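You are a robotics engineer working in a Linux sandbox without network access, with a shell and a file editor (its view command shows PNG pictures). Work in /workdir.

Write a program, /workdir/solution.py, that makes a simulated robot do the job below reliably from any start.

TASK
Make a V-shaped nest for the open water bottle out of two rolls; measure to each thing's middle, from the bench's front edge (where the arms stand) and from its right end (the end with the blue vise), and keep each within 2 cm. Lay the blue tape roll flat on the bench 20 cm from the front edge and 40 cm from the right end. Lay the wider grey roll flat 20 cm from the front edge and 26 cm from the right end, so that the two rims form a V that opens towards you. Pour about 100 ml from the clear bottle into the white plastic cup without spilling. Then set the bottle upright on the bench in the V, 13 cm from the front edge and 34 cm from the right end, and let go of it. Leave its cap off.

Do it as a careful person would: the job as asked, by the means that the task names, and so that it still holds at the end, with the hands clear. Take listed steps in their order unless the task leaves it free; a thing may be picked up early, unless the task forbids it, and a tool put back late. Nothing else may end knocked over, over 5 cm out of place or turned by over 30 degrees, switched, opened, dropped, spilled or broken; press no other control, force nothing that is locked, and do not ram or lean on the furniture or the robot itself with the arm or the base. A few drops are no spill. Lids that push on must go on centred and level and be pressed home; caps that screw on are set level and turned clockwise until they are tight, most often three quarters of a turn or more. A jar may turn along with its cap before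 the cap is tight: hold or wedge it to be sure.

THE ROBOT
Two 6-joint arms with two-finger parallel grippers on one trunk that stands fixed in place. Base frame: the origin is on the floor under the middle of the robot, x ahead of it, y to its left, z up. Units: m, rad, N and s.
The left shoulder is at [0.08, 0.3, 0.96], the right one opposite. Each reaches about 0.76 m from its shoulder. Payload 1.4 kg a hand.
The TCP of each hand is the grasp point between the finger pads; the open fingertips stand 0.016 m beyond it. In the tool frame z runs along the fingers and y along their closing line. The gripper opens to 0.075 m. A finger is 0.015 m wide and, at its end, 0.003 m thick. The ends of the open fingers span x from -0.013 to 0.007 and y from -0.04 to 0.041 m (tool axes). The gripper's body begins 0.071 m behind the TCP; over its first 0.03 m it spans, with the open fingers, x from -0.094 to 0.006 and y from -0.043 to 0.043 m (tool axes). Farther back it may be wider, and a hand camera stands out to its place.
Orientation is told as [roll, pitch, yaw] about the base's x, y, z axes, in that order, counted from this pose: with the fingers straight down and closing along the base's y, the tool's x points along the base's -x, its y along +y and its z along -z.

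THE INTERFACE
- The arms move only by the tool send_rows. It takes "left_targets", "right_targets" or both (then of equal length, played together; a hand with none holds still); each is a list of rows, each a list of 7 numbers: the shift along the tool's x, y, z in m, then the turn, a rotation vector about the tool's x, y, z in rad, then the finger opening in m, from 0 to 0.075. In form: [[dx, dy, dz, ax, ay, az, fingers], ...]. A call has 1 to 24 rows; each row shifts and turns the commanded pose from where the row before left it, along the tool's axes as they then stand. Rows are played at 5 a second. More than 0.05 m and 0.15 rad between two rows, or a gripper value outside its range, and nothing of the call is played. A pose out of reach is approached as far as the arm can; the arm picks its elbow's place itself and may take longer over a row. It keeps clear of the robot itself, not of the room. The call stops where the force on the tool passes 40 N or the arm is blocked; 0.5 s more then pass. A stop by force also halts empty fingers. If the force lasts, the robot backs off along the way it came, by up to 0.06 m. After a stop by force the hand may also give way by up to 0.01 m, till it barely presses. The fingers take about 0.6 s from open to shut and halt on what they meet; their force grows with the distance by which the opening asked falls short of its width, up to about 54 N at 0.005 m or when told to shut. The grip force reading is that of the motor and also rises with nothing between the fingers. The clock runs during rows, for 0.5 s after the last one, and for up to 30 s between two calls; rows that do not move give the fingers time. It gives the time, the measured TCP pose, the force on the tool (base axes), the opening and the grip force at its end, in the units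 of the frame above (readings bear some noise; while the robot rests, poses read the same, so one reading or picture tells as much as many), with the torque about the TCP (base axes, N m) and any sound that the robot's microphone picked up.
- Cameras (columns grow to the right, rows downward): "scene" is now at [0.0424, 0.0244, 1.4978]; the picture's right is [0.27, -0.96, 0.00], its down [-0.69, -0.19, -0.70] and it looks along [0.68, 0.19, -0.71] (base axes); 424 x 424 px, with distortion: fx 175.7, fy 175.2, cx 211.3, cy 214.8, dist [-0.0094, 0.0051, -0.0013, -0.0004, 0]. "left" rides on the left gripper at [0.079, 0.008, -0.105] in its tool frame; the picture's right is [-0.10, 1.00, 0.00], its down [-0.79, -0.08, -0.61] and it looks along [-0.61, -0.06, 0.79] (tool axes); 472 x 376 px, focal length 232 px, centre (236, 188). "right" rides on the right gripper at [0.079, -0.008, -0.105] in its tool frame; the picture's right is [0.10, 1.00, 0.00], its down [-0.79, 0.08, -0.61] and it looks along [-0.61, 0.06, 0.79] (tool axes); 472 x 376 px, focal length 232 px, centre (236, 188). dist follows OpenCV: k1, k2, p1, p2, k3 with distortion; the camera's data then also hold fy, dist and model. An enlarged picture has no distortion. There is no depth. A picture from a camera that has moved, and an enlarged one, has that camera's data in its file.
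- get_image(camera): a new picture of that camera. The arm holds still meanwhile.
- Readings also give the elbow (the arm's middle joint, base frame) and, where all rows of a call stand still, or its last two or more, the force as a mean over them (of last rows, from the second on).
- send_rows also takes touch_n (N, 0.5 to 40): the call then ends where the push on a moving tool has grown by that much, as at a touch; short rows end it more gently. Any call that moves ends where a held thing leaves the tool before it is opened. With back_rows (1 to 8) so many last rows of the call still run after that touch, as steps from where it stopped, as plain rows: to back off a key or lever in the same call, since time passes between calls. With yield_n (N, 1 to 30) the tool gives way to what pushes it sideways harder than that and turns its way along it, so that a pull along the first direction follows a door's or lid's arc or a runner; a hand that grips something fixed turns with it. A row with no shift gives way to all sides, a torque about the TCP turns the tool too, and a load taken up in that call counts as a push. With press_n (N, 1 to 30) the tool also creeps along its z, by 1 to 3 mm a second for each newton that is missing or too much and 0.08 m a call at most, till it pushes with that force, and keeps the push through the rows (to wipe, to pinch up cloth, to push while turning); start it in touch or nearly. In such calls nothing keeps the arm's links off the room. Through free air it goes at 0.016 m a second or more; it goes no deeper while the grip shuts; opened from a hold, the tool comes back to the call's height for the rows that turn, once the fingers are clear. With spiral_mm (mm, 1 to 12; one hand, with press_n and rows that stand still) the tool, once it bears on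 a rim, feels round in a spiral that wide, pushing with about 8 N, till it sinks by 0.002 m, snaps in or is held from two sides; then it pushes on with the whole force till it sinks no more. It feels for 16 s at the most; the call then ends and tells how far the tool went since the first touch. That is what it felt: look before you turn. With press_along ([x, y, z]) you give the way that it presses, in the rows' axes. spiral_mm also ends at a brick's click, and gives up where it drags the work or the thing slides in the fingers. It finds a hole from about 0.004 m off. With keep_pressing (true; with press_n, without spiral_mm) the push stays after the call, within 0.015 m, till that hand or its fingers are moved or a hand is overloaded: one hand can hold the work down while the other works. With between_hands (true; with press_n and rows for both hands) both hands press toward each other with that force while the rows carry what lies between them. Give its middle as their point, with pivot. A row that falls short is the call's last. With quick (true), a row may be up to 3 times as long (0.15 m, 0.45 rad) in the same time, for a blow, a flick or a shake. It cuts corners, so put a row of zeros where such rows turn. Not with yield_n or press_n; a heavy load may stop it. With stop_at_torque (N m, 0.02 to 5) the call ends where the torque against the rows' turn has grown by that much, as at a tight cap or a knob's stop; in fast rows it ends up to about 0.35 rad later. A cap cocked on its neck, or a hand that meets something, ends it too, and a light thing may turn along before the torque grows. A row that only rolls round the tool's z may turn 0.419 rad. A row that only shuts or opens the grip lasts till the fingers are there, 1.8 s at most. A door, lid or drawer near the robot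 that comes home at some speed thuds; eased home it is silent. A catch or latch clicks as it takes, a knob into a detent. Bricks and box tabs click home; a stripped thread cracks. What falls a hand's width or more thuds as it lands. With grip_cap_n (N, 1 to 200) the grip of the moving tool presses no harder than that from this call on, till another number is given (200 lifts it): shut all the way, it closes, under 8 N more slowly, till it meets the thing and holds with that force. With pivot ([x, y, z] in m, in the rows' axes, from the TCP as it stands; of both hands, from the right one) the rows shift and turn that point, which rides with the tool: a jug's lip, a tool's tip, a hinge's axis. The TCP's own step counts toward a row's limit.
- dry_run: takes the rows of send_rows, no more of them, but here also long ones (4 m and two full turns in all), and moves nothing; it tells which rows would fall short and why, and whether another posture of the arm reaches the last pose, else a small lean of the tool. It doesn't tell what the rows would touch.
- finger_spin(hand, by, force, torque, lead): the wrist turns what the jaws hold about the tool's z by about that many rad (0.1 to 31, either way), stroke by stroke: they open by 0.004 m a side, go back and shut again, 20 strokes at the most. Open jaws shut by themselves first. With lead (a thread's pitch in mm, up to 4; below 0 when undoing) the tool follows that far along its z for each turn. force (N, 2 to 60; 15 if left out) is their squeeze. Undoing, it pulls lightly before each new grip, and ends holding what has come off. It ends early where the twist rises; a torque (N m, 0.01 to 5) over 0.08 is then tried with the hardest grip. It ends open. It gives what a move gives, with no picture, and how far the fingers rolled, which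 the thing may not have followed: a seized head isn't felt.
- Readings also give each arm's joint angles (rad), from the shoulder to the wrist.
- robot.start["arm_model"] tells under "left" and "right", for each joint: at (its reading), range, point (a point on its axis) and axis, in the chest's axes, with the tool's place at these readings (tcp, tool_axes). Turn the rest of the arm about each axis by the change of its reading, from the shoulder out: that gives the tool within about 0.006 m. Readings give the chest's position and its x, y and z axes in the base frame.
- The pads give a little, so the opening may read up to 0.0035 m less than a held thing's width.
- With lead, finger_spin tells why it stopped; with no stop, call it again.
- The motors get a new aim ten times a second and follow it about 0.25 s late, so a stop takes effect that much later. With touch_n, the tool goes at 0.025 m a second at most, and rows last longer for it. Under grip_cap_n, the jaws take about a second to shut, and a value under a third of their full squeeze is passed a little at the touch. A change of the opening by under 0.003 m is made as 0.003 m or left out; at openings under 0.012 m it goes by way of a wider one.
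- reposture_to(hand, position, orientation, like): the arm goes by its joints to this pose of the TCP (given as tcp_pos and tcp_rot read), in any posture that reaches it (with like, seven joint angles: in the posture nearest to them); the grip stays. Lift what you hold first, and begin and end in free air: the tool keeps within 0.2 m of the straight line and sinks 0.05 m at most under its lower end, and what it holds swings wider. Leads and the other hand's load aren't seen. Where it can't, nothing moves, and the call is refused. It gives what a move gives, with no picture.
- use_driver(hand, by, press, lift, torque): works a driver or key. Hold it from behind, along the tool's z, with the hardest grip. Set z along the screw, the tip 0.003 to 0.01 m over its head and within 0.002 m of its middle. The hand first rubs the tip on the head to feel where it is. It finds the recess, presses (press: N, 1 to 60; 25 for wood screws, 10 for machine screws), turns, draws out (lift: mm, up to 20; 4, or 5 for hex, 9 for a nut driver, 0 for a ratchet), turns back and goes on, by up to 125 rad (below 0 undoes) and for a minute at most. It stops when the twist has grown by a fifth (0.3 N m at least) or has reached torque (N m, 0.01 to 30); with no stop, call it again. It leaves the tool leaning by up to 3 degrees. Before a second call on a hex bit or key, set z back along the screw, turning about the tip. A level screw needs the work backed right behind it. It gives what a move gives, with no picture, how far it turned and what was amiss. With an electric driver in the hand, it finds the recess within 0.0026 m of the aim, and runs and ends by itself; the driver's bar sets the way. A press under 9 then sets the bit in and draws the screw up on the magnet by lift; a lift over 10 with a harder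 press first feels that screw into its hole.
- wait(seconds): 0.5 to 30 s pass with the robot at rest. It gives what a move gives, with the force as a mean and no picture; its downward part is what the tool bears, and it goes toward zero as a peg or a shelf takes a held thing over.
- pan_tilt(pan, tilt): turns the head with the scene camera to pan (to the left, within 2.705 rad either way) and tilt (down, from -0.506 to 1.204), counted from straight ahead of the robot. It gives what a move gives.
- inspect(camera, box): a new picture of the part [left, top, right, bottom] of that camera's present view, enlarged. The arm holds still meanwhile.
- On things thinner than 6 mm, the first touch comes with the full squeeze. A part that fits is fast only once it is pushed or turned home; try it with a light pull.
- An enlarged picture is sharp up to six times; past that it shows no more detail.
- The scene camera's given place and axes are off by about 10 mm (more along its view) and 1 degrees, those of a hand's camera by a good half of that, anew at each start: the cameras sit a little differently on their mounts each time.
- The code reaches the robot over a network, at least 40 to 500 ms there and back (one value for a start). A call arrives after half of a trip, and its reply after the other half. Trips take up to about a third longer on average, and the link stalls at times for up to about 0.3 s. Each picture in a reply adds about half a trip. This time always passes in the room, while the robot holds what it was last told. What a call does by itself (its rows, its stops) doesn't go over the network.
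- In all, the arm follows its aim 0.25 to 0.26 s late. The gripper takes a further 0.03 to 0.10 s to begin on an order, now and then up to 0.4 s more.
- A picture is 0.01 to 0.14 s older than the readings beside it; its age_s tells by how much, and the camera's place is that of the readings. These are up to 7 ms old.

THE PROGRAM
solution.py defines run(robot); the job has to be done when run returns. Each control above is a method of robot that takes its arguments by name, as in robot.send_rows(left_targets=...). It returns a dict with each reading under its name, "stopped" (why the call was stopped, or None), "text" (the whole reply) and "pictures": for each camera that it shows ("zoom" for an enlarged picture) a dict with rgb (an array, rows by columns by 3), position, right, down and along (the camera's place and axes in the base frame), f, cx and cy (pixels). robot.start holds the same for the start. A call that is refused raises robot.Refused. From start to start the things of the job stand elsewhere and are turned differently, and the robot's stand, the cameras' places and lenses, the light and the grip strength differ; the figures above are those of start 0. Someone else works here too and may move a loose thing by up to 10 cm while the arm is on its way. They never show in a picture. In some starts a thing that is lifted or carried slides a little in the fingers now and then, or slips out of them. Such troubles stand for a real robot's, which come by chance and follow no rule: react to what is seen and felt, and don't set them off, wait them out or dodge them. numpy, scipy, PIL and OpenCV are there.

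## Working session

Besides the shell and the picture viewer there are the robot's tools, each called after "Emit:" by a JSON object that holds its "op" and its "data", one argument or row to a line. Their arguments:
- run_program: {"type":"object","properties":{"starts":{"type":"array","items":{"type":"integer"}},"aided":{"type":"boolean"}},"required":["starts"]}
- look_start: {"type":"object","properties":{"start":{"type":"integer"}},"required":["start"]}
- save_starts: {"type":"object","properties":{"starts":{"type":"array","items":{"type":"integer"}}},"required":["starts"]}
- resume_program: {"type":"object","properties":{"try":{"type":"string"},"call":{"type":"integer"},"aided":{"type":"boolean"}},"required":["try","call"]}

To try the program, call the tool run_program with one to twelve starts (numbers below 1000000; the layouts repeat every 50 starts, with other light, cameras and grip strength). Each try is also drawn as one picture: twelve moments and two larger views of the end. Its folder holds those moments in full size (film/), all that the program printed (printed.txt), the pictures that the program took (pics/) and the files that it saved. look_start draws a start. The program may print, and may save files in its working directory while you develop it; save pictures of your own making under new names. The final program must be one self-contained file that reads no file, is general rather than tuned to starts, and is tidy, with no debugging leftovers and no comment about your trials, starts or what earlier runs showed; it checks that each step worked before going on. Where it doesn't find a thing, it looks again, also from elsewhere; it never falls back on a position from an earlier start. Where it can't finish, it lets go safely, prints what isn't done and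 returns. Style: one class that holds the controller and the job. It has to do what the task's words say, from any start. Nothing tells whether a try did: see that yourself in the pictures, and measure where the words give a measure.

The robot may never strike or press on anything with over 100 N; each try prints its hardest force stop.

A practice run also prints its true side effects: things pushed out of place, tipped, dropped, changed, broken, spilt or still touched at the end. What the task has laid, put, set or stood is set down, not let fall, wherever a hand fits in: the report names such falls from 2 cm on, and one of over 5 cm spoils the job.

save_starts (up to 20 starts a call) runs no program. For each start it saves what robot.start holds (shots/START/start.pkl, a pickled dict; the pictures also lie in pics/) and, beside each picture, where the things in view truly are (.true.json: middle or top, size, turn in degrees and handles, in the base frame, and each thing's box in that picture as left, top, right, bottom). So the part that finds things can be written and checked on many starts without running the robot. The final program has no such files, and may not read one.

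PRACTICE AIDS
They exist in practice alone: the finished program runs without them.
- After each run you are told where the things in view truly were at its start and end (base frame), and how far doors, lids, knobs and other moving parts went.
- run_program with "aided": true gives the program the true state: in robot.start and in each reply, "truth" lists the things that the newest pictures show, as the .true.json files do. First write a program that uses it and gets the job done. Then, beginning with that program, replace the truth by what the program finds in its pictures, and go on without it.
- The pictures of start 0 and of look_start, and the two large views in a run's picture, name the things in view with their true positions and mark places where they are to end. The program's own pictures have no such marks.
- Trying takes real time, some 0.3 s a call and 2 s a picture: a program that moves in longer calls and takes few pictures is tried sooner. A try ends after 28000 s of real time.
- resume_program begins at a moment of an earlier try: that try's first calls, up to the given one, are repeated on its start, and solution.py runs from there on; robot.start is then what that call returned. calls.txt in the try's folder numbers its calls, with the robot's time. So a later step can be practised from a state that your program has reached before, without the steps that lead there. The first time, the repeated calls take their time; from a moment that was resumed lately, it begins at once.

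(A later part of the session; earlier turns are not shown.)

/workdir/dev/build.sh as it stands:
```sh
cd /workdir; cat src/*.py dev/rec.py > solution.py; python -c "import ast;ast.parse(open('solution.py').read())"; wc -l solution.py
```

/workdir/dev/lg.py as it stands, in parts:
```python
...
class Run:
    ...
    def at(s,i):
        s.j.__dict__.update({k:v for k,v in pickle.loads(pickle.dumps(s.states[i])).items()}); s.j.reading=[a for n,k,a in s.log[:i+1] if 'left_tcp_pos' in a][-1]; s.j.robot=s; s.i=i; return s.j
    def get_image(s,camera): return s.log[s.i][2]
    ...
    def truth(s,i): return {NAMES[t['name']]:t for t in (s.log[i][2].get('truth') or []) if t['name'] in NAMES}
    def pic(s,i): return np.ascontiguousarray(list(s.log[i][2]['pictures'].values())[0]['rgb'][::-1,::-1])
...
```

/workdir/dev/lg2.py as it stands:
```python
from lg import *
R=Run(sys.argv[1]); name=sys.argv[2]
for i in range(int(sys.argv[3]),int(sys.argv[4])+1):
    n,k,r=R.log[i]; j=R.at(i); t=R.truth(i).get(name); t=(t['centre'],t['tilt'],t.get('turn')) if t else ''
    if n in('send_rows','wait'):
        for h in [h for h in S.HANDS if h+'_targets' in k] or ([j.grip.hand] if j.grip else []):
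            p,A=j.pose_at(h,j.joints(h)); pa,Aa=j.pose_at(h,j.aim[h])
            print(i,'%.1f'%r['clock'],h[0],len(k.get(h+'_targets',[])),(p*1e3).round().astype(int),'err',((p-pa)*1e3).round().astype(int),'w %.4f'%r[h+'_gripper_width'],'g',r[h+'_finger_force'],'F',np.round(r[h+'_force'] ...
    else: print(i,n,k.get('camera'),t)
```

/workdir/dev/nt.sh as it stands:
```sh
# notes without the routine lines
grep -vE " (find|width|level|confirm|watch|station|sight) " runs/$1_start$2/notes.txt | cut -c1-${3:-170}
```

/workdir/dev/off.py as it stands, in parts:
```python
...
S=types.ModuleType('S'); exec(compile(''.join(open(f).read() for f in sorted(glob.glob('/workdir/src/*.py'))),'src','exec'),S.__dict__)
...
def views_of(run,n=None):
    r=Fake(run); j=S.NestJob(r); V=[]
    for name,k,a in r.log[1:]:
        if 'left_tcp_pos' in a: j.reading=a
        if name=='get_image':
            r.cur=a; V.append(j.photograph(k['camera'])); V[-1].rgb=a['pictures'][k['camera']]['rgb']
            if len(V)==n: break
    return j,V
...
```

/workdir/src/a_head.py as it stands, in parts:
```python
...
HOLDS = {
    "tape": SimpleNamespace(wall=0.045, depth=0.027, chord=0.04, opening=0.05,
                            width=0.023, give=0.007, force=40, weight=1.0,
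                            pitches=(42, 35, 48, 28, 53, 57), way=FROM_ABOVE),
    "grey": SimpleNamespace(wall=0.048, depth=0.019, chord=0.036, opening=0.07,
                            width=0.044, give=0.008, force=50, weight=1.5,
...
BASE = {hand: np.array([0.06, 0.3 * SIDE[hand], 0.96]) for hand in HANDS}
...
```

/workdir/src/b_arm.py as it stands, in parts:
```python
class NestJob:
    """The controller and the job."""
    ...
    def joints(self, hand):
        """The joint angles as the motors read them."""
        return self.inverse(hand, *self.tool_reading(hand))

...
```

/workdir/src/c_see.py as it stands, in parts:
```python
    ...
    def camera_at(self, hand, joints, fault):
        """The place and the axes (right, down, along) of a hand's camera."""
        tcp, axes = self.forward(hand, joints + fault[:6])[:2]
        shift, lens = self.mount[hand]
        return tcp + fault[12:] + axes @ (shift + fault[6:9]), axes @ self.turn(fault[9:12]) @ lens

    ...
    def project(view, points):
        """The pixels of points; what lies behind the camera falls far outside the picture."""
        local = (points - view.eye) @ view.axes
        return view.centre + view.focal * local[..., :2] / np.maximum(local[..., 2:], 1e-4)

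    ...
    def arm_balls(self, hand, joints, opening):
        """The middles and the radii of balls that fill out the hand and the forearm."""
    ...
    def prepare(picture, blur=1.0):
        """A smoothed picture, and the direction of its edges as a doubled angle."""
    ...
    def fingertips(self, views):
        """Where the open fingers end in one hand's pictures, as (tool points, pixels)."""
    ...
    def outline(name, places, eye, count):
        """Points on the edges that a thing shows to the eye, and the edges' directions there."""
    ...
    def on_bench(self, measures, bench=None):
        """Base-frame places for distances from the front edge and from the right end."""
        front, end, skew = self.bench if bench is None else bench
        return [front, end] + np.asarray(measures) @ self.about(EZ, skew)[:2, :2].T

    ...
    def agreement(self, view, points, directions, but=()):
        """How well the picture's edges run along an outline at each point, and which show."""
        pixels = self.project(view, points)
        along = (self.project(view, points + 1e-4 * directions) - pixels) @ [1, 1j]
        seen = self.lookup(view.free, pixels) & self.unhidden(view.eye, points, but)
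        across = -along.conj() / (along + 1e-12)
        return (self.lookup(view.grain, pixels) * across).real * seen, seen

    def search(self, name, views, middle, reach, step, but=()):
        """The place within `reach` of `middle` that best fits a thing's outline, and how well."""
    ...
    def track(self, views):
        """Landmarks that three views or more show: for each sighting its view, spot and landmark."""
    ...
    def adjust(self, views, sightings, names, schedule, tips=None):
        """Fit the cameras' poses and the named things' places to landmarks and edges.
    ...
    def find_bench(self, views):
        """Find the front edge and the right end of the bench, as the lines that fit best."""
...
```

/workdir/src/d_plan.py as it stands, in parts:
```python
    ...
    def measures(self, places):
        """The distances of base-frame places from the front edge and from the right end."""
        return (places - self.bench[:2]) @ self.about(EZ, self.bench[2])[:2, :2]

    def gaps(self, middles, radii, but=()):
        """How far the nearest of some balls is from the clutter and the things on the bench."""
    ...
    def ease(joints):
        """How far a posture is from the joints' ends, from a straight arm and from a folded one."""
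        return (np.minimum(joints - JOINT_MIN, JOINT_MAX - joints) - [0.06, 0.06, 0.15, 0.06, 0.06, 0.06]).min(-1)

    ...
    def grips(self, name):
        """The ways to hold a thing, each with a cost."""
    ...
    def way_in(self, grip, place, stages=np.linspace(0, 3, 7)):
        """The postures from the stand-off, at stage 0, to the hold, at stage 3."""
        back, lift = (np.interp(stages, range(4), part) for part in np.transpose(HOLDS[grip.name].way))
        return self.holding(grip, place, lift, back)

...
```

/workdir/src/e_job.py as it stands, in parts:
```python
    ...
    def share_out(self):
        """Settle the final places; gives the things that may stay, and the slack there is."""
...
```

View /tmp/a.png

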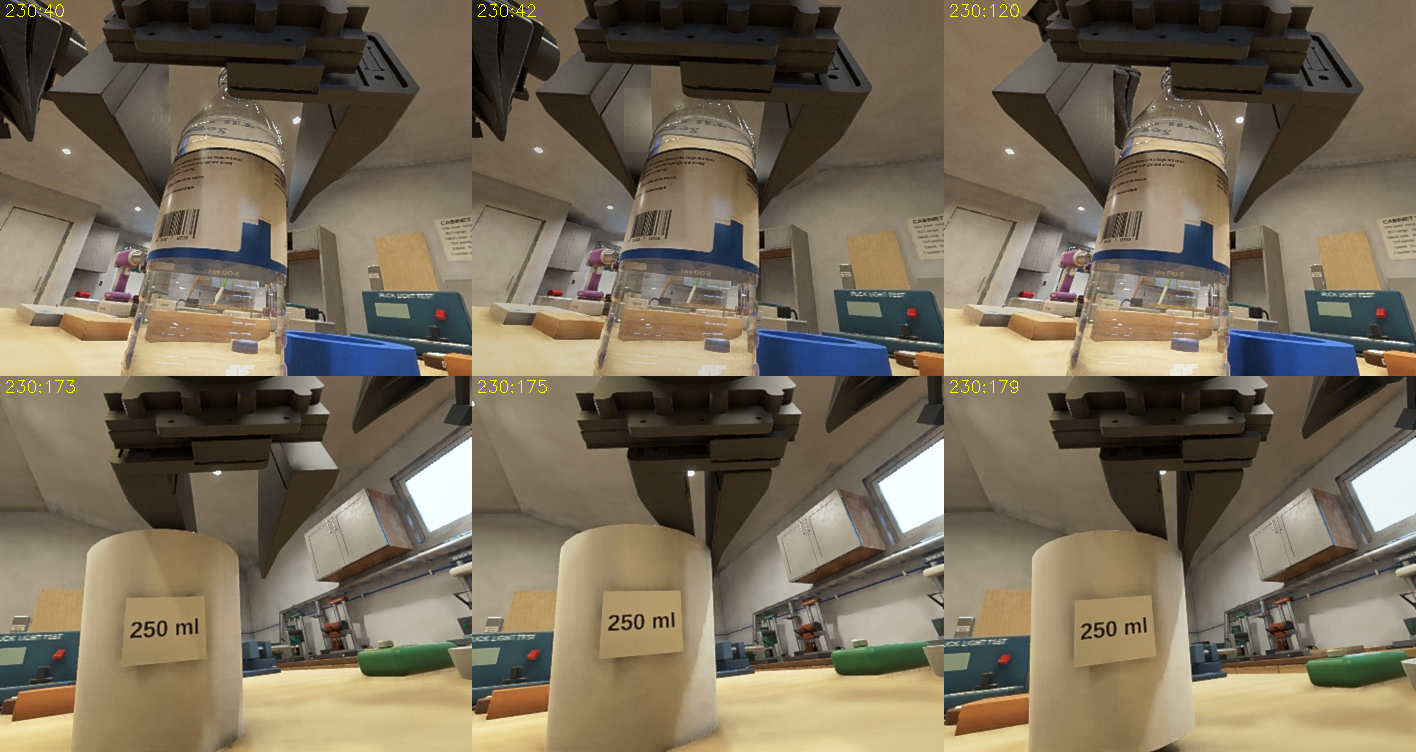

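```bash
cd /workdir; python dev/lg2.py 013:208 bottle 40 56; echo; python dev/lg2.py 013:209 cup 140 166 | grep -v "get_image left"; echo; python dev/lg2.py 013:225 cup 36 44
```

```text
40 77.3 l 4 [481  56 962] err [1 0 0] w 0.0747 g 0.0 F [-3  1  1]  
41 get_image left ([0.473, 0.046, 0.966], 0, None)
42 79.9 l 6 [481  55 961] err [ 1 -1 -1] w 0.0626 g 35.9 F [-4  2  0]  
43 get_image left ([0.473, 0.046, 0.967], 0, None)
44 82.1 l 6 [479  55 969] err [-1  0 -6] w 0.0626 g 35.8 F [-1  1 -8]  
45 83.8 l 2 [ 487   52 1006] err [ 7 -4 31] w 0.0580 g 31.5 F [-2  0 -5]  
46 84.9 l 2 [ 487   52 1005] err [ 7 -4 30] w 0.0580 g 36.5 F [0 0 0]  
47 86.0 l 2 [ 487   53 1005] err [ 6 -2 30] w 0.0580 g 36.9 F [ 2 -1  2]  
48 87.2 l 2 [ 487   52 1004] err [ 7 -3 29] w 0.0580 g 36.6 F [1 0 4]  
49 88.3 l 2 [ 487   51 1004] err [ 7 -4 29] w 0.0580 g 36.4 F [-1  1  4]  
50 get_image left ([0.471, 0.049, 0.967], 0, None)
51 get_image right ([0.471, 0.049, 0.967], 0, None)
52 90.9 l 5 [ 502   74 1006] err [  1 -17  31] w 0.0570 g 35.8 F [ 1 -3  4]  
53 92.7 l 5 [ 509  127 1007] err [ 8 -7 32] w 0.0570 g 35.5 F [ 3 -4  2]  
54 94.6 l 6 [ 511  131 1008] err [3 4 1] w 0.0750 g 0.1 F [-1  1  1]  
55 95.9 l 3 [ 496  141 1013] err [4 7 6] w 0.0750 g 0.5 F [ 3 -2 -1]  
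56 97.3 l 3 [ 480  144 1012] err [3 4 6] w 0.0750 g 0.7 F [ 3 -1 -1]  

141 get_image right ([0.592, 0.17, 0.912], 3, None)
142 304.7 l 5 [598 164 948] err [ 0  0 -1] w 0.0058 g 21.7 F [-5  2 -2]  
143 306.6 l 5 [596 123 950] err [-2  0  1] w 0.0058 g 22.0 F [-6  3 -1]  
144 307.8 l 2 [597 114 949] err [0 1 0] w 0.0058 g 22.2 F [-6  2 -2]  
145 get_image right ([0.596, 0.083, 0.913], 4, None)
146 310.3 l 5 [593  75 951] err [1 1 2] w 0.0058 g 21.8 F [ 3 -2  2]  
147 312.2 l 5 [582  39 949] err [-1  0  0] w 0.0058 g 22.4 F [-8  5 -2]  
148 313.4 l 2 [580  31 948] err [0 0 0] w 0.0058 g 22.0 F [-6  5 -2]  
149 get_image right ([0.579, 0.001, 0.911], 4, None)
150 316.0 l 5 [567   0 950] err [2 0 1] w 0.0058 g 21.7 F [ 3 -2  2]  
151 317.9 l 5 [550 -26 947] err [-1  1 -1] w 0.0058 g 22.0 F [-6  5 -1]  
152 get_image right ([0.549, -0.056, 0.908], 4, None)
153 320.4 l 5 [538 -50 948] err [-1  0 -1] w 0.0058 g 22.2 F [-5  6 -3]  
154 322.2 l 5 [527 -63 947] err [ 0  0 -2] w 0.0058 g 21.4 F [1 0 1]  
156 324.1 l 3 [529 -65 945] err [ 2 -2  1] w 0.0056 g 21.8 F [ 5 -5  2]  
157 325.3 l 2 [529 -64 944] err [ 1 -1  1] w 0.0056 g 21.5 F [-1  2 -1]  
158 326.6 l 2 [528 -65 945] err [ 1 -1  1] w 0.0056 g 21.6 F [ 2 -1  1]  
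159 327.9 l 2 [528 -64 945] err [ 1 -1  1] w 0.0056 g 21.6 F [1 0 0]  
160 329.1 l 2 [527 -64 945] err [0 0 1] w 0.0056 g 21.5 F [-3  2  0]  
161 330.3 l 2 [525 -62 945] err [-2  1  1] w 0.0056 g 21.7 F [-10  11  -3]  
162 332.0 l 4 [526 -62 945] err [-2  1 10] w 0.0056 g 22.3 F [0 0 3]  
163 333.6 l 4 [528 -65 944] err [ 1 -1 12] w 0.0056 g 22.0 F [ 4 -3  4]  
164 get_image right ([0.53, -0.096, 0.905], 4, None)
165 inspect right ([0.53, -0.097, 0.905], 4, None)
166 336.5 l 4 [524 -61 946] err [-3  2  1] w 0.0056 g 22.0 F [-3  3 -2]  

36 70.8 l 2 [675 128 968] err [-1  0 -6] w 0.0401 g 0.1 F [3 1 0]  
37 72.1 l 2 [675 127 969] err [-1  0 -5] w 0.0401 g 0.1 F [ 0  0 -1]  
38 73.4 l 2 [674 127 972] err [-1  0 -2] w 0.0401 g 0.0 F [ 1  0 -2]  
39 74.8 l 2 [675 127 973] err [-1  0 -2] w 0.0401 g 0.0 F [-1  1 -2]  
40 get_image left ([0.659, 0.083, 0.903], 0, None)
41 77.5 l 4 [676 130 963] err [ 0 -1  5] w 0.0401 g 0.1 F [ 5 -1  2]  
42 79.2 l 4 [675 130 951] err [ 0 -1 10] w 0.0401 g 0.2 F [0 0 2]  
43 81.3 l 6 [675 130 951] err [0 0 0] w 0.0401 g 0.1 F [ 0 -1  3]  
44 82.8 l 3 [672 130 950] err [ -3   1 -16] w 0.0401 g 0.1 F [-2  0 -2]  
```

```bash
cd /workdir; grep -E " (sight|confirm) " runs/013_start225/notes.txt | awk '$1>=30 && $1<=87' | grep -E "sight|confirm left" | cut -c1-120; cat > dev/t33.py <<'E'
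from lg import *
# sight pictures with the outline as it was believed after the fit (green) and at the true place (red)
ims=[]
for a in sys.argv[2:]:
    r,s,I=a.split(':'); R=Run(r+':'+s)
    for i in map(int,I.split(',')):
        j=R.at(i+1); name=j.grip.name; h=R.log[i][1]['camera']; pic=R.log[i][2]['pictures'][h]
        j.reading=[a for n,k,a in R.log[:i+1] if 'left_tcp_pos' in a][-1]
        v=j.prepare(pic); v.eye,v.axes=j.camera_at(h,j.joints(h),j.fault[h]); im=cv2.resize(pic['rgb'],None,fx=2,fy=2,interpolation=cv2.INTER_CUBIC)
        for pl,c in ((j.place[name],(0,255,0)),(np.array(R.truth(i)[name]['centre'][:2]),(255,0,0))):
            for p in j.project(v,j.outline(name,pl,v.eye,48)[0]): cv2.circle(im,tuple(np.clip(p*2+.5,-999,9999).astype(int).tolist()),2,c,-1)
        im=np.ascontiguousarray(im[::-1,::-1]); cv2.putText(im,'%s:%d'%(s,i),(4,26),0,1,(255,255,0),2); ims.append(im)
c=int(sys.argv[1]); ims+=[ims[0]*0]*(-len(ims)%c)
M=np.vstack([np.hstack(ims[i:i+c]) for i in range(0,len(ims),c)]); k=min(1,1500/M.shape[1])
cv2.imwrite('/tmp/a.png',cv2.resize(M,None,fx=k,fy=k,interpolation=cv2.INTER_AREA)[...,::-1])
E
python dev/t33.py 3 013:225:30,34,40,$(grep " sight " runs/013_start225/notes.txt | sed -n 4,6p | cut -d' ' -f1 | paste -sd,)
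```

```text
30 confirm left cup 0.7813 0.7551 [-4.0,-2.0] [-8.0,0.0]
30 sight cup [-6.5,0.5] [0.8,1.7,-3.7]
33 confirm left cup 0.8327 0.8327 [0.0,0.0] [0.0,0.0]
33 sight cup [-0.5,0.9] [0.3,0.7,-0.5]
40 confirm left cup 0.7287 0.7287 [4.0,0.0] [4.0,0.0]
40 sight cup [0.6,3.1] [1.2,3.1,-2.6]
75 confirm left cup 0.7722 0.7539 [-2.0,-4.0] [-4.0,-4.0]
75 sight cup [-5.4,-0.4] [0.1,-0.5,-4.8]
78 confirm left cup 0.8268 0.7886 [-2.0,0.0] [0.0,0.0]
78 sight cup [-1.1,0.4] [1.5,2.0,-0.9]
85 confirm left cup 0.7124 0.7077 [2.0,-2.0] [0.0,0.0]
85 sight cup [-0.4,0.7] [-0.1,1.1,-0.8]Traceback (most recent call last):
  File "/workdir/dev/t33.py", line 7, in <module>
    j=R.at(i+1); name=j.grip.name; h=R.log[i][1]['camera']; pic=R.log[i][2]['pictures'][h]
                                     ~~~~~~~~~~~^^^^^^^^^^
KeyError: 'camera'
```

View /tmp/a.png

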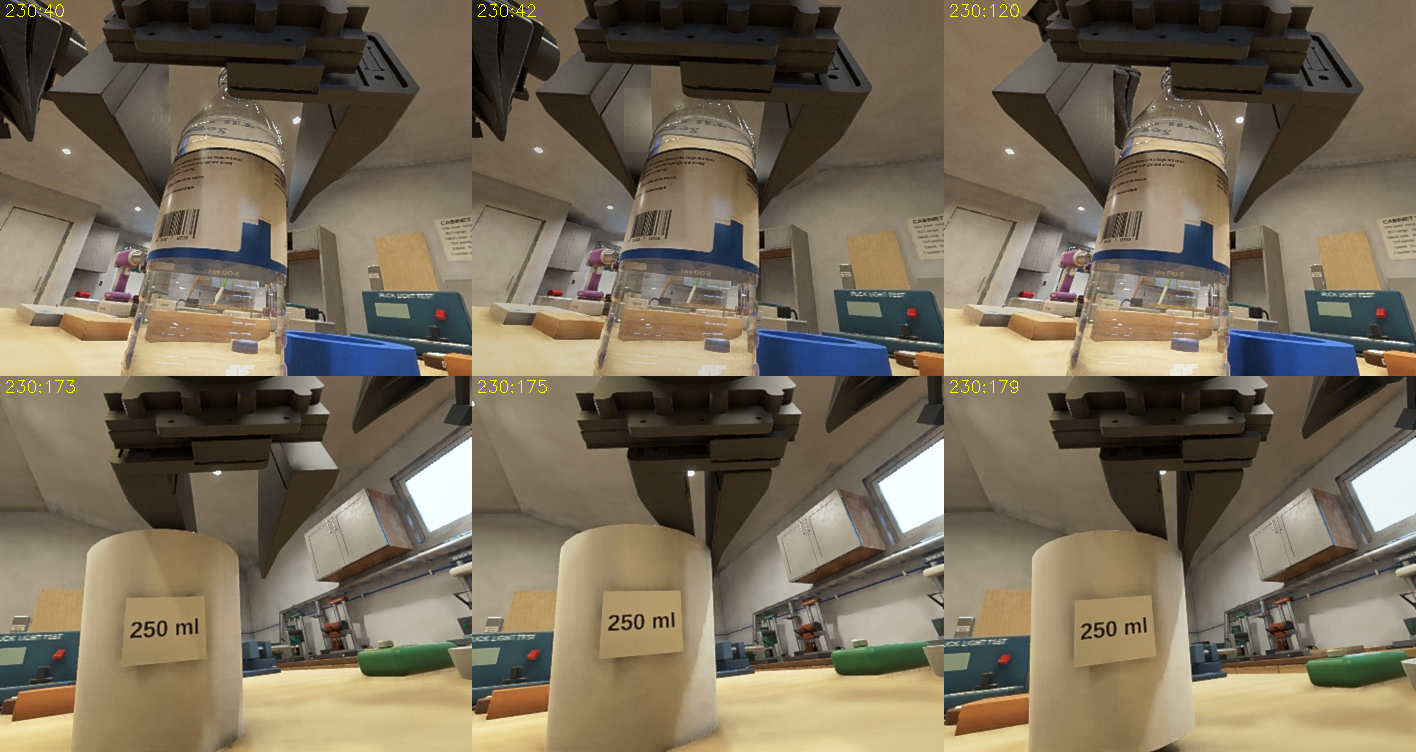

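```bash
cd /workdir; python dev/t33.py 3 013:225:30,33,40,75,78,85;  python dev/lg.py 013:225 38 46 | cut -c1-150;  python dev/lg.py 013:225 84 90 | cut -c1-150
```

```text
38 73.4 l 2 tcp [243 471 112] err [-0.7 -0.3 -2. ] [-0.   0.   0.3 -0.1  0.  -0.1] w 0.0401 F [1.4, -0.1, -1.7]  
39 74.8 l 2 tcp [243 471 113] err [-0.6 -0.2 -1.5] [-0.   0.   0.2 -0.  -0.  -0.1] w 0.0401 F [-0.6, 0.8, -2.1]  
40 get_image left {'tape': ([0.637, 0.31, 0.878], 0), 'grey': ([0.599, -0.206, 0.871], 0), 'bottle': ([0.476, 0.047, 0.966], 0), 'cup': ([0.659, 0.083
41 77.5 l 4 tcp [245 474 103] err [ 0.4 -0.6  5. ] [-0.1 -0.4 -0.1 -0.   0.1 -0.1] w 0.0401 F [5.3, -1.0, 2.0]  
42 79.2 l 4 tcp [244 474  91] err [-0.4 -0.6  9.9] [-0.1 -0.9 -0.1  0.3  0.1 -0.1] w 0.0401 F [0.4, 0.4, 1.8]  
43 81.3 l 6 tcp [244 474  91] err [-0.1  0.  -0.3] [-0.  -0.   0.1 -0.1  0.  -0. ] w 0.0401 F [0.2, -1.0, 2.7]  
44 82.8 l 3 tcp [241 474  90] err [ -3.    0.6 -16.4] [-0.   0.5  2.1 -1.5  0.  -0. ] w 0.0401 F [-2.4, 0.3, -2.2]  
45 84.4 l 3 tcp [244 474 115] err [ 0.5 -0.1 -7.1] [-0.   0.6  0.3 -0.5  0.   0. ] w 0.0401 F [-1.7, 1.0, -2.7]  
46 85.9 l 3 tcp [244 474 134] err [ 0.7 -0.1 -4.4] [ 0.   0.7 -0.5  0.4 -0.   0. ] w 0.0401 F [-1.4, 1.8, -2.8]  
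84 163.9 l 2 tcp [243 470 115] err [-0.1 -0.8  0.8] [-0.1 -0.2  0.4 -0.4  0.2 -0.1] w 0.0401 F [3.6, -0.2, -0.8]  
85 get_image left {'tape': ([0.637, 0.31, 0.878], 0), 'grey': ([0.599, -0.206, 0.871], 0), 'bottle': ([0.476, 0.047, 0.966], 0), 'cup': ([0.659, 0.083
86 166.6 l 4 tcp [244 469 105] err [ 0.6 -1.6  7.1] [-0.1 -0.4 -0.5  0.2  0.   0. ] w 0.0401 F [2.9, -0.1, 1.1]  
87 168.3 l 4 tcp [241 469  83] err [-2.  -1.7  1.8] [-0.3 -0.7  1.1 -0.8  0.2  0. ] w 0.0401 F [1.7, 0.5, 2.3]  
88 get_image left {'tape': ([0.637, 0.31, 0.878], 0), 'grey': ([0.599, -0.206, 0.871], 0), 'bottle': ([0.476, 0.047, 0.966], 0), 'cup': ([0.659, 0.083
89 173.1 l 6 tcp [242 469  79] err [-1.2 -2.  -1.6] [-0.3 -0.3  1.2 -1.3  0.4 -0.2] w 0.0065 F [-1.6, 0.9, 0.4]  
90 get_image left {'tape': ([0.637, 0.31, 0.878], 0), 'grey': ([0.599, -0.206, 0.871], 0), 'bottle': ([0.476, 0.047, 0.966], 0), 'cup': ([0.657, 0.082
```

View /tmp/a.png

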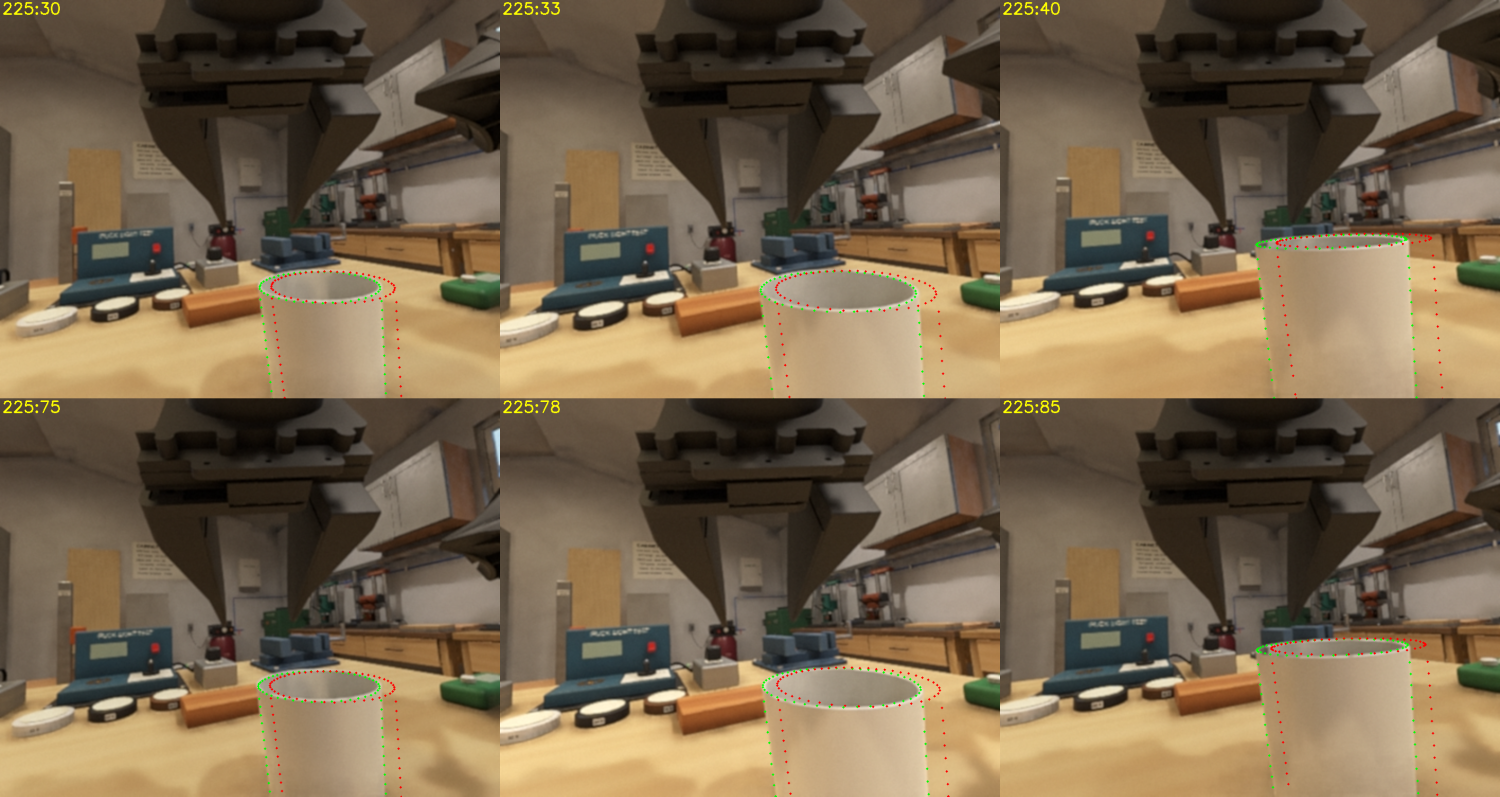

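```bash
cd /workdir; sh dev/nt.sh 013 240 170; cat dev/t29.py; cat dev/sim.py dev/brief.py
```

```text
23 places tape=[151.8,137.0] grey=[157.6,126.2] cup=[193.4,486.7] bottle=[67.3,583.2]
23 MOVE cup left [24.0,64.0] -0.038 [193.4,486.7,190.4,510.3] 1.432
26 post [2.6,2.1,-4.1]
38 arrived [0.1,0.0,1.7]
55 TROUBLE the cup is not where it was
76 places tape=[198.5,622.0] grey=[157.8,126.3] cup=[202.6,502.7] bottle=[68.1,583.5]
from sim import *
s=int(sys.argv[1]); name=sys.argv[2]
j=make(s); j.share_out(); o=[]
print({n:(j.measures(p)*1e3).round() for n,p in j.final.items()})
for g in j.grips(name):
    q=j.way_in(g,np.array([[j.place[name]],[j.final[name]]]))
    e=j.ease(q); m,r=j.arm_balls(g.hand,q,S.HOLDS[name].opening)
    k=(np.minimum(q-S.JOINT_MIN,S.JOINT_MAX-q)-[.06,.06,.15,.06,.06,.06]).reshape(-1,6).min(0).argmin()
    o.append((round(e.min(),2),g.hand,round(np.degrees(g.turn)),round(np.degrees(g.pitch)),np.sign(g.offset[1]),e.min(1).round(2),k,{n:(j.gaps(m,r,[x for x in S.THINGS if x!=n]).min(1)*1e3).round().tolist() for n in S.THINGS if n!=name}))
for x in sorted(o,key=lambda x:-x[0])[:int(sys.argv[3])]: print(*x)
# offline plan check on true layouts
from off import *
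S.note=lambda *a:None
def make(s):
    d,V,sg,tips=pickle.load(open('dev/e100.pkl','rb')); r=Fake('runs/010_start100'); j=S.NestJob(r); T=truth(s); j.landmarks=d['landmarks']
    j.bench=np.append(T.pop('corner')-[.004,0],0); j.place={n:T[n]+[.0023*(n=='cup'),0] for n in S.THINGS}; j.cup_home=j.place['cup']
    m=np.stack(np.indices(S.MAP_SHAPE),-1)*S.MAP_STEP; occ=np.zeros(S.MAP_SHAPE,bool)
    for u0,u1,v0,v1 in((.275,.5,.68,1),(.09,.175,.79,1),(.2,.28,.72,.80),(.26,.36,0,.17),(.42,.5,.34,.52)): occ|=(m[...,0]>=u0)&(m[...,0]<=u1)&(m[...,1]>=v0)&(m[...,1]<=v1)
    for n in S.THINGS: occ&=np.linalg.norm(j.on_bench(m)-j.place[n],axis=-1)>S.RADIUS[n]+.025
    j.clutter=S.ndimage.distance_transform_edt(~occ)*S.MAP_STEP
    return j
def run(s):
    j=make(s); t=time.time(); o=[]
    for it in range(10):
        stay,slack=j.share_out()
        if it==0: o.append('slack %.1f'%(slack*1e3))
        if len(stay)==4: break
        p=j.next_plan(stay)
        if not p: o.append('FAIL '+str(stay)); break
        g=p.grip; pour=bool(p.side)
        o.append('%s%s%s t%d p%d s%d %s c%.1f'%('POUR'*pour,g.name[0].upper(),g.hand[0],round(np.degrees(g.turn)),round(np.degrees(g.pitch)),p.side if pour else np.sign(g.offset[1]),'%d,%d'%tuple(j.measures(p.way[-1])*1e3-[4,0]),p.cost))
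        j.place[g.name]=p.way[-1]
        if pour:
            j.poured=100; j.share_out()
            way=j.carry_way(g,p.way[-1],j.final['bottle'])[0]
            if way is not None and np.isfinite(j.strain(g,j.way_in(g,way[-1]),S.OPEN,()).max()): j.place['bottle']=way[-1]; o.append('ok')
    return '%d (%.0fs) '%(s,time.time()-t)+'|'.join(o)
if __name__=='__main__':
    from multiprocessing import Pool
    with Pool(2) as P:
        for l in P.imap(run,[int(a) for a in sys.argv[1:]] or range(50)): print(l,flush=True)
import sys
for l in sys.stdin:
    p=l.strip().split('|'); 
    print(p[0].replace('slack ',''),' '.join((x.split()[0].replace('POURB','P')+('@'+x.split()[4] if x[0]=='B' or (x[0]=='C' and int(x.split()[4].split(',')[0])<90) else '')+('!'+x.split()[5] if float(x.split()[5][1:])>1.6 else '')) if len(x.split())==6 else x for x in p[1:] if x!='ok'),flush=True)
```

```bash
cd /workdir; python dev/lg2.py 013:240 cup 44 58;  grep -E "confirm" runs/013_start240/notes.txt | awk '$1>=44 && $1<=56'; cat > dev/t34.py <<'E'
from lg import *
S.note=lambda *a:None
R=Run(sys.argv[1]); j=R.j; name=sys.argv[2]; stay,slack=j.share_out()
print(stay,slack,j.bench,{h:np.degrees(f[:6]).round(1).tolist()+(f[12:]*1e3).round().tolist() for h,f in j.fault.items()})
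print({n:(j.measures(p)*1e3).round().tolist() for n,p in j.final.items()},{n:np.linalg.norm(np.abs(p)-S.BASE['left'][:2]).round(3) for n,p in j.final.items()}); o=[]
for g in j.grips(name):
    q=j.way_in(g,np.array([[j.place[name]],[j.final[name]]]))
    e=j.ease(q); m,r=j.arm_balls(g.hand,q,S.HOLDS[name].opening)
    k=(np.minimum(q-S.JOINT_MIN,S.JOINT_MAX-q)-[.06,.06,.15,.06,.06,.06]).reshape(-1,6).min(0).argmin()
    o.append((round(e.min(),2),g.hand,round(np.degrees(g.turn)),round(np.degrees(g.pitch)),np.sign(g.offset[1]),e.min(1).round(2),k,{n:(j.gaps(m,r,[x for x in S.THINGS if x!=n]).min(1)*1e3).round().tolist() for n in S.THINGS if n!=name}))
for x in sorted(o,key=lambda x:-x[0])[:int(sys.argv[3])]: print(*x)
E
python dev/t34.py 013:240 tape 8; python dev/t34.py 013:230 tape 8
```

```text
44 get_image right ([0.67, 0.084, 0.913], 3, None)
45 88.3 l 5 [659  73 948] err [ 0  0 -8] w 0.0058 g 21.0 F [ 8 -3  0]  
46 get_image left ([0.669, 0.103, 0.907], 3, None)
47 89.6 l 3 [661  72 944] err [ 2 -1 -7] w 0.0058 g 20.0 F [-3  0 -1]  
48 90.6 l 2 [660  73 945] err [ 1  0 -6] w 0.0054 g 19.8 F [ 6 -3 -1]  
49 91.6 l 2 [657  74 947] err [-2  1 -4] w 0.0054 g 19.6 F [ 6 -4 -1]  
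50 92.6 l 2 [656  75 946] err [-2  2 -5] w 0.0054 g 19.5 F [-1  0 -3]  
51 93.6 l 2 [658  73 950] err [-1  0 -1] w 0.0054 g 19.2 F [ 3 -1 -1]  
52 94.6 l 2 [659  73 951] err [0 0 0] w 0.0054 g 19.8 F [ 1 -1 -2]  
53 96.0 l 4 [660  72 950] err [ 2 -1  8] w 0.0054 g 19.4 F [ 4 -3  1]  
54 97.4 l 4 [660  72 947] err [ 1 -1  8] w 0.0054 g 19.4 F [ 5 -3  1]  
55 get_image right ([0.673, 0.102, 0.906], 5, None)
56 99.3 l 3 [659  73 948] err [0 0 6] w 0.0054 g 20.0 F [-2  0 -1]  
57 101.3 l 6 [659  73 949] err [ 0 -1  1] w 0.0403 g 0.0 F [-2  1 -2]  
58 102.5 l 3 [661  72 969] err [ 2 -1  6] w 0.0403 g 0.0 F [ 0  0 -2]  
44 confirm right tape 0.5079 0.501 [-10.0,8.0] [-8.0,8.0]
44 confirm right grey 0.8562 0.8186 [-2.0,2.0] [-4.0,4.0]
55 confirm right tape 0.5094 0.5084 [-8.0,10.0] [112.0,-20.0]
55 confirm right grey 0.8461 0.7878 [-2.0,2.0] [0.0,0.0]
55 confirm right cup 0.5342 0.7134 [12.0,-6.0] [4.0,84.0]
['cup'] 0.01285160678780358 [ 0.463 -0.4    0.003] {'left': [-0.7, -0.4, 0.8, 0.3, 2.6, 1.4, -8.0, 0.0, 4.0], 'right': [0.7, -0.3, 1.0, 2.8, -1.9, 0.2, 5.0, -0.0, 3.0]}
{'tape': [209.0, 395.0], 'grey': [206.0, 255.0], 'cup': [207.0, 503.0], 'bottle': [127.0, 338.0]} {'tape': np.float64(0.679), 'grey': np.float64(0.628), 'cup': np.float64(0.639), 'bottle': np.float64(0.58)}
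0.13 left -12 57 -1.0 [0.89 0.13] 2 {'grey': [-11.0, 111.0], 'cup': [-11.0, 37.0], 'bottle': [-43.0, 41.0]}
0.12 left 12 57 1.0 [0.89 0.12] 2 {'grey': [-11.0, 35.0], 'cup': [-11.0, -14.0], 'bottle': [-11.0, 8.0]}
0.12 left 24 57 1.0 [0.88 0.12] 2 {'grey': [-11.0, 44.0], 'cup': [-11.0, -13.0], 'bottle': [-32.0, 30.0]}
0.11 left -24 57 -1.0 [0.88 0.11] 2 {'grey': [-11.0, 97.0], 'cup': [-11.0, 25.0], 'bottle': [-27.0, 7.0]}
-0.13 left 0 57 -1.0 [ 0.83 -0.13] 2 {'grey': [-11.0, 118.0], 'cup': [-11.0, 48.0], 'bottle': [-46.0, 60.0]}
-0.2 left 0 57 1.0 [ 0.83 -0.2 ] 2 {'grey': [-11.0, 31.0], 'cup': [-11.0, -16.0], 'bottle': [-11.0, -12.0]}
-0.22 left -60 42 1.0 [-0.22 -0.22] 2 {'grey': [-13.0, 3.0], 'cup': [-13.0, 3.0], 'bottle': [-13.0, -43.0]}
-0.22 left -60 35 1.0 [-0.22 -0.22] 2 {'grey': [-13.0, 13.0], 'cup': [-13.0, 13.0], 'bottle': [-13.0, -36.0]}
['cup'] 0.0021812622768382223 [ 0.466 -0.35   0.004] {'left': [-0.4, -0.2, 1.0, 3.2, 1.3, 0.8, 6.0, 2.0, 2.0], 'right': [0.3, 0.0, 0.2, -0.7, -0.2, -1.8, -9.0, -2.0, 4.0]}
{'tape': [188.0, 403.0], 'grey': [206.0, 258.0], 'cup': [288.0, 398.0], 'bottle': [125.0, 333.0]} {'tape': np.float64(0.642), 'grey': np.float64(0.646), 'cup': np.float64(0.736), 'bottle': np.float64(0.601)}
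0.73 left -12 57 -1.0 [0.79 0.73] 2 {'grey': [-11.0, 58.0], 'cup': [-11.0, 56.0], 'bottle': [-17.0, 58.0]}
0.73 left 12 57 1.0 [0.79 0.73] 2 {'grey': [-11.0, -11.0], 'cup': [-11.0, -11.0], 'bottle': [-45.0, -11.0]}
0.72 left -24 57 -1.0 [0.79 0.72] 2 {'grey': [-11.0, 50.0], 'cup': [-11.0, 50.0], 'bottle': [-46.0, 44.0]}
0.72 left 24 57 1.0 [0.79 0.72] 2 {'grey': [-11.0, -4.0], 'cup': [-11.0, -4.0], 'bottle': [-26.0, -4.0]}
0.66 left 0 57 1.0 [0.73 0.66] 2 {'grey': [-11.0, -11.0], 'cup': [-11.0, -11.0], 'bottle': [-53.0, -11.0]}
0.66 left 0 57 -1.0 [0.73 0.66] 2 {'grey': [-11.0, 70.0], 'cup': [-11.0, 51.0], 'bottle': [-11.0, 70.0]}
0.64 left -36 57 -1.0 [0.71 0.64] 2 {'grey': [-11.0, 40.0], 'cup': [-11.0, 40.0], 'bottle': [-53.0, 9.0]}
0.63 left 36 57 1.0 [0.71 0.63] 2 {'grey': [-11.0, 0.0], 'cup': [-11.0, 0.0], 'bottle': [-11.0, 0.0]}
```

```bash
cd /workdir; sh dev/build.sh; cat dev/off.py; ls runs | tr '\n' ' '; cat dev/t_survey.py | head -30
```

```text
1484 solution.py
import sys,glob,pickle,time,types; sys.path.insert(0,'/workdir/dev')
import numpy as np, cv2
from ov import truth; from mont import mont
np.set_printoptions(precision=3,suppress=True,linewidth=200)
S=types.ModuleType('S'); exec(compile(''.join(open(f).read() for f in sorted(glob.glob('/workdir/src/*.py'))),'src','exec'),S.__dict__)
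class Fake:
    def __init__(s,run): s.log,s.notes=pickle.load(open(run+'/log.pkl','rb')); s.start=s.log[0][2]; s.cur=None
    def get_image(s,camera): return s.cur
def views_of(run,n=None):
    r=Fake(run); j=S.NestJob(r); V=[]
    for name,k,a in r.log[1:]:
        if 'left_tcp_pos' in a: j.reading=a
        if name=='get_image':
            r.cur=a; V.append(j.photograph(k['camera'])); V[-1].rgb=a['pictures'][k['camera']]['rgb']
            if len(V)==n: break
    return j,V
def overlay(j,v,k=2,names=None,crop=None,mask=True):
    im=cv2.resize(v.rgb,None,fx=k,fy=k,interpolation=cv2.INTER_CUBIC)
    if mask:
        m=cv2.resize(v.free.astype(np.uint8),None,fx=k,fy=k,interpolation=cv2.INTER_NEAREST)==0; im[m,1]=im[m,1]//2+60
    P=[j.outline(n,j.place[n],v.eye,48)[0] for n in (names or j.place)]+[j.raised(j.on_bench(np.outer(np.arange(0,.9,.015),e))) for e in np.eye(2)]
    for u in j.project(v,np.vstack(P)):
        if abs(u).max()<2000: cv2.circle(im,tuple(int(round(x)) for x in (u+.5)*k-.5),1,(255,0,0),-1)
    if crop:
        c=((j.project(v,j.raised(j.place[crop[0]],S.HEIGHT[crop[0]]/2))+.5)*k).astype(int); h=crop[1]; im=np.pad(im,((2*h,2*h),(2*h,2*h),(0,0))); c=np.clip(c,-h,None); im=im[c[1]+h:c[1]+3*h,c[0]+h:c[0]+3*h]
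    return np.ascontiguousarray(im[::-1,::-1])
STARTS=[100,101,102,103,104,105,106,108,109,111]
002_start1 005_start0 006_start0 006_start3 006_start4 007_start25 008_start25 009_start25 010_start100 010_start101 010_start102 010_start103 010_start104 010_start105 010_start106 010_start107 010_start108 010_start109 010_start110 010_start111 011_start1 011_start25 012_start1 012_start14 012_start25 012_start8 013_start200 013_start202 013_start208 013_start209 013_start211 013_start225 013_start230 013_start240 014_start200 015_start200 016_start200 017_start200 def MAIN(j):
    for out,z,pitch in((0.21,0.93,0.25),(0.21,1.12,0.6)):
        paths={}
        for h in HANDS:
            a=j.aim[h][0]
            paths[h]=j.line(h,BASE[h]*[1,1,0]+[out*np.cos(a),out*np.sin(a),z],j.attitude(a,pitch),0.03)
        j.play(paths,rest=0)
    for i,q in enumerate(SURVEY):
        for h in HANDS: j.opening[h]=OPEN if i<3 else 0.0
        j.play({h:j.swing(h,q*([-1,1,1,1,-1,-1] if h=='left' else 1),0.04) for h in HANDS},rest=2)
        for h in HANDS:
            j.robot.get_image(camera=h); j.robot.notes.append((h,j.aim[h],j.command[h],j.joints(h)))
```

```bash
cd /workdir; cat > dev/t35.py <<'E'
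# cache the surveys as they stand just before the search for the things
from off import *
import os
S.note=lambda *a:None
def one(run):
    j,V=views_of(run,14)
    tips={h:j.fingertips(V[f:6:2]) for f,h in enumerate(S.HANDS)}; sg=j.track(V)
    j.adjust(V,sg,{},[(max(0.7,20*0.55**t),0) for t in range(10)],tips); j.find_bench(V)
    d=dict(j.__dict__); d.pop('robot')
    for v in V: v.grain=v.grain.astype(np.complex64)
    pickle.dump((d,V,sg,tips),open('/tmp/sv_%s.pkl'%os.path.basename(run),'wb')); return run
if __name__=='__main__':
    from multiprocessing import Pool
    runs=[r for p in sys.argv[1:] for r in sorted(glob.glob('runs/%s_start*'%p)) if os.path.exists(r+'/log.pkl')]
    with Pool(2) as P:
        for r in P.imap(one,runs): pass
E
export OMP_NUM_THREADS=1 OPENBLAS_NUM_THREADS=1; time python dev/t35.py 010 012 013; ls /tmp/sv_* | wc -l; df -h /tmp | tail -1
cat > dev/t36.py <<'E'
from off import *
S.note=lambda *a:None
def load(f):
    d,V,sg,tips=pickle.load(open(f,'rb')); j=S.NestJob.__new__(S.NestJob); j.__dict__=d; return j,V,sg,tips
def one(f):
    j,V,sg,tips=load(f); s=int(f.split('start')[1][:-4]); T=truth(s%50); c=T.pop('corner')-[.004,0]; o=[]; t=time.time()
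    for name in S.THINGS:
        places=j.on_bench((0.2,0.44))+np.stack(np.meshgrid(np.arange(-.19,.19,.007),np.arange(-.42,.42,.007),indexing='ij'),-1)
        tot=w=0
        for v in V[2:]:
            fit,seen=j.agreement(v,*j.outline(name,places,v.eye,24),(name,)); tot=tot+fit.mean(-1); w=w+seen.mean(-1)
        sc=tot/np.maximum(w,.4*12); d=np.linalg.norm(places-j.on_bench(T[name]-c),axis=-1)
        a=places[np.unravel_index((sc*(d<.025)).argmax(),sc.shape)]; b=places[np.unravel_index((sc*(d>.04)).argmax(),sc.shape)]
        o.append('%s %.2f/%.2f fine %.2f/%.2f'%(name[0],sc[d<.025].max(),sc[d>.04].max(),j.search(name,V[2:],a,.012,.002)[1],j.search(name,V[2:],b,.012,.002)[1]))
    return '%d %.0fs '%(s,time.time()-t)+' | '.join(o)
if __name__=='__main__':
    from multiprocessing import Pool
    with Pool(2) as P:
        for l in P.imap(one,sorted(glob.glob('/tmp/sv_*.pkl'))): print(l,flush=True)
E
python dev/t36.py
```

```text
7
/dev/vda        252G  4.2G   77G   6% /
100 5s t 0.78/0.41 fine 0.81/0.42 | g 0.79/0.48 fine 0.79/0.48 | c 0.49/0.36 fine 0.52/0.37 | b 0.67/0.27 fine 0.69/0.28
101 4s t 0.54/0.38 fine 0.57/0.39 | g 0.72/0.44 fine 0.72/0.44 | c 0.54/0.33 fine 0.54/0.33 | b 0.67/0.22 fine 0.69/0.22
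102 4s t 0.71/0.42 fine 0.72/0.43 | g 0.76/0.44 fine 0.78/0.45 | c 0.59/0.35 fine 0.60/0.36 | b 0.63/0.24 fine 0.67/0.25
103 4s t 0.69/0.43 fine 0.74/0.44 | g 0.78/0.53 fine 0.80/0.54 | c 0.54/0.30 fine 0.59/0.32 | b 0.59/0.20 fine 0.66/0.21
104 5s t 0.66/0.45 fine 0.66/0.45 | g 0.71/0.42 fine 0.72/0.42 | c 0.59/0.32 fine 0.63/0.33 | b 0.69/0.27 fine 0.72/0.29
105 4s t 0.67/0.43 fine 0.70/0.45 | g 0.79/0.43 fine 0.82/0.43 | c 0.52/0.32 fine 0.53/0.33 | b 0.66/0.20 fine 0.71/0.21
106 5s t 0.50/0.40 fine 0.53/0.40 | g 0.69/0.37 fine 0.70/0.38 | c 0.51/0.27 fine 0.54/0.28 | b 0.62/0.26 fine 0.66/0.27multiprocessing.pool.RemoteTraceback: 
"""
Traceback (most recent call last):
  File "/workdir/dev/t35.py", line 7, in one
    tips={h:j.fingertips(V[f:6:2]) for f,h in enumerate(S.HANDS)}; sg=j.track(V)
            ~~~~~~~~~~~~^^^^^^^^^^
  File "src", line 428, in fingertips
ValueError: zero-size array to reduction operation maximum which has no identity
"""

The above exception was the direct cause of the following exception:

Traceback (most recent call last):
  File "/workdir/dev/t35.py", line 16, in <module>
    for r in P.imap(one,runs): pass
             ~~~~~~^^^^^^^^^^
ValueError: zero-size array to reduction operation maximum which has no identity

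real	0m11.687s
user	0m20.263s
sys	0m2.121s
```

```bash
cd /workdir; tail -3 runs/010_start107/printed.txt runs/010_start110/printed.txt | cut -c1-250; export OMP_NUM_THREADS=1 OPENBLAS_NUM_THREADS=1; sed -i "s/if os.path.exists(r+'\/log.pkl')/if os.path.getsize(r+'\/log.pkl')>3e6/" dev/t35.py; python dev/t35.py 010 012 013; python dev/t36.py | tail -n +8
```

```text
108 5s t 0.80/0.45 fine 0.80/0.45 | g 0.77/0.48 fine 0.78/0.48 | c 0.63/0.33 fine 0.64/0.33 | b 0.71/0.22 fine 0.72/0.22
109 4s t 0.57/0.44 fine 0.57/0.45 | g 0.72/0.42 fine 0.75/0.43 | c 0.62/0.31 fine 0.65/0.31 | b 0.69/0.25 fine 0.69/0.26
111 4s t 0.82/0.45 fine 0.82/0.45 | g 0.75/0.49 fine 0.77/0.50 | c 0.63/0.30 fine 0.67/0.33 | b 0.69/0.20 fine 0.72/0.20
1 4s t 0.55/0.43 fine 0.58/0.43 | g 0.79/0.44 fine 0.79/0.45 | c 0.56/0.30 fine 0.57/0.30 | b 0.64/0.25 fine 0.67/0.26
14 5s t 0.74/0.50 fine 0.75/0.51 | g 0.82/0.45 fine 0.84/0.46 | c 0.60/0.35 fine 0.60/0.36 | b 0.72/0.19 fine 0.72/0.20
25 4s t 0.82/0.45 fine 0.83/0.45 | g 0.78/0.49 fine 0.78/0.50 | c 0.66/0.34 fine 0.67/0.35 | b 0.67/0.23 fine 0.72/0.25
8 5s t 0.78/0.45 fine 0.79/0.46 | g 0.82/0.47 fine 0.82/0.49 | c 0.59/0.31 fine 0.61/0.31 | b 0.73/0.24 fine 0.75/0.25
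200 5s t 0.69/0.42 fine 0.71/0.43 | g 0.79/0.51 fine 0.79/0.51 | c 0.39/0.36 fine 0.39/0.38 | b 0.57/0.28 fine 0.58/0.28
202 4s t 0.69/0.42 fine 0.72/0.44 | g 0.70/0.42 fine 0.74/0.43 | c 0.59/0.36 fine 0.62/0.36 | b 0.58/0.23 fine 0.65/0.23
208 5s t 0.77/0.43 fine 0.78/0.43 | g 0.73/0.46 fine 0.74/0.47 | c 0.57/0.31 fine 0.59/0.31 | b 0.70/0.21 fine 0.72/0.21
209 4s t 0.52/0.42 fine 0.52/0.43 | g 0.65/0.40 fine 0.69/0.41 | c 0.57/0.27 fine 0.58/0.28 | b 0.54/0.25 fine 0.63/0.25
211 4s t 0.73/0.45 fine 0.74/0.47 | g 0.79/0.50 fine 0.81/0.50 | c 0.56/0.30 fine 0.58/0.31 | b 0.60/0.21 fine 0.64/0.22
225 5s t 0.79/0.42 fine 0.80/0.43 | g 0.77/0.48 fine 0.77/0.48 | c 0.63/0.32 fine 0.65/0.32 | b 0.73/0.22 fine 0.73/0.23
230 4s t 0.61/0.48 fine 0.62/0.48 | g 0.79/0.42 fine 0.80/0.43 | c 0.49/0.27 fine 0.53/0.28 | b 0.65/0.22 fine 0.65/0.23
240 5s t 0.55/0.50 fine 0.57/0.50 | g 0.80/0.40 fine 0.81/0.40 | c 0.54/0.30 fine 0.58/0.30 | b 0.62/0.22 fine 0.65/0.23tail: option used in invalid context -- 3
```

```bash
cd /workdir; for s in 107 110; do ls runs/010_start$s | tr '\n' ' '; tail -n 4 runs/010_start$s/printed.txt | cut -c1-300; cat runs/010_start$s/calls.txt | head -8 | cut -c1-200; done
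```

```text
film film.png log.pkl pics printed.txt solution.py            ~~~~~~~~~~~~^^
Refused: 0.0751 is not a number from 0 to 0.075
film film.png log.pkl pics printed.txt solution.py            ~~~~~~~~~~~~^^
Refused: 0.0752 is not a number from 0 to 0.075cat: runs/010_start107/calls.txt: No such file or directory
cat: runs/010_start110/calls.txt: No such file or directory
```

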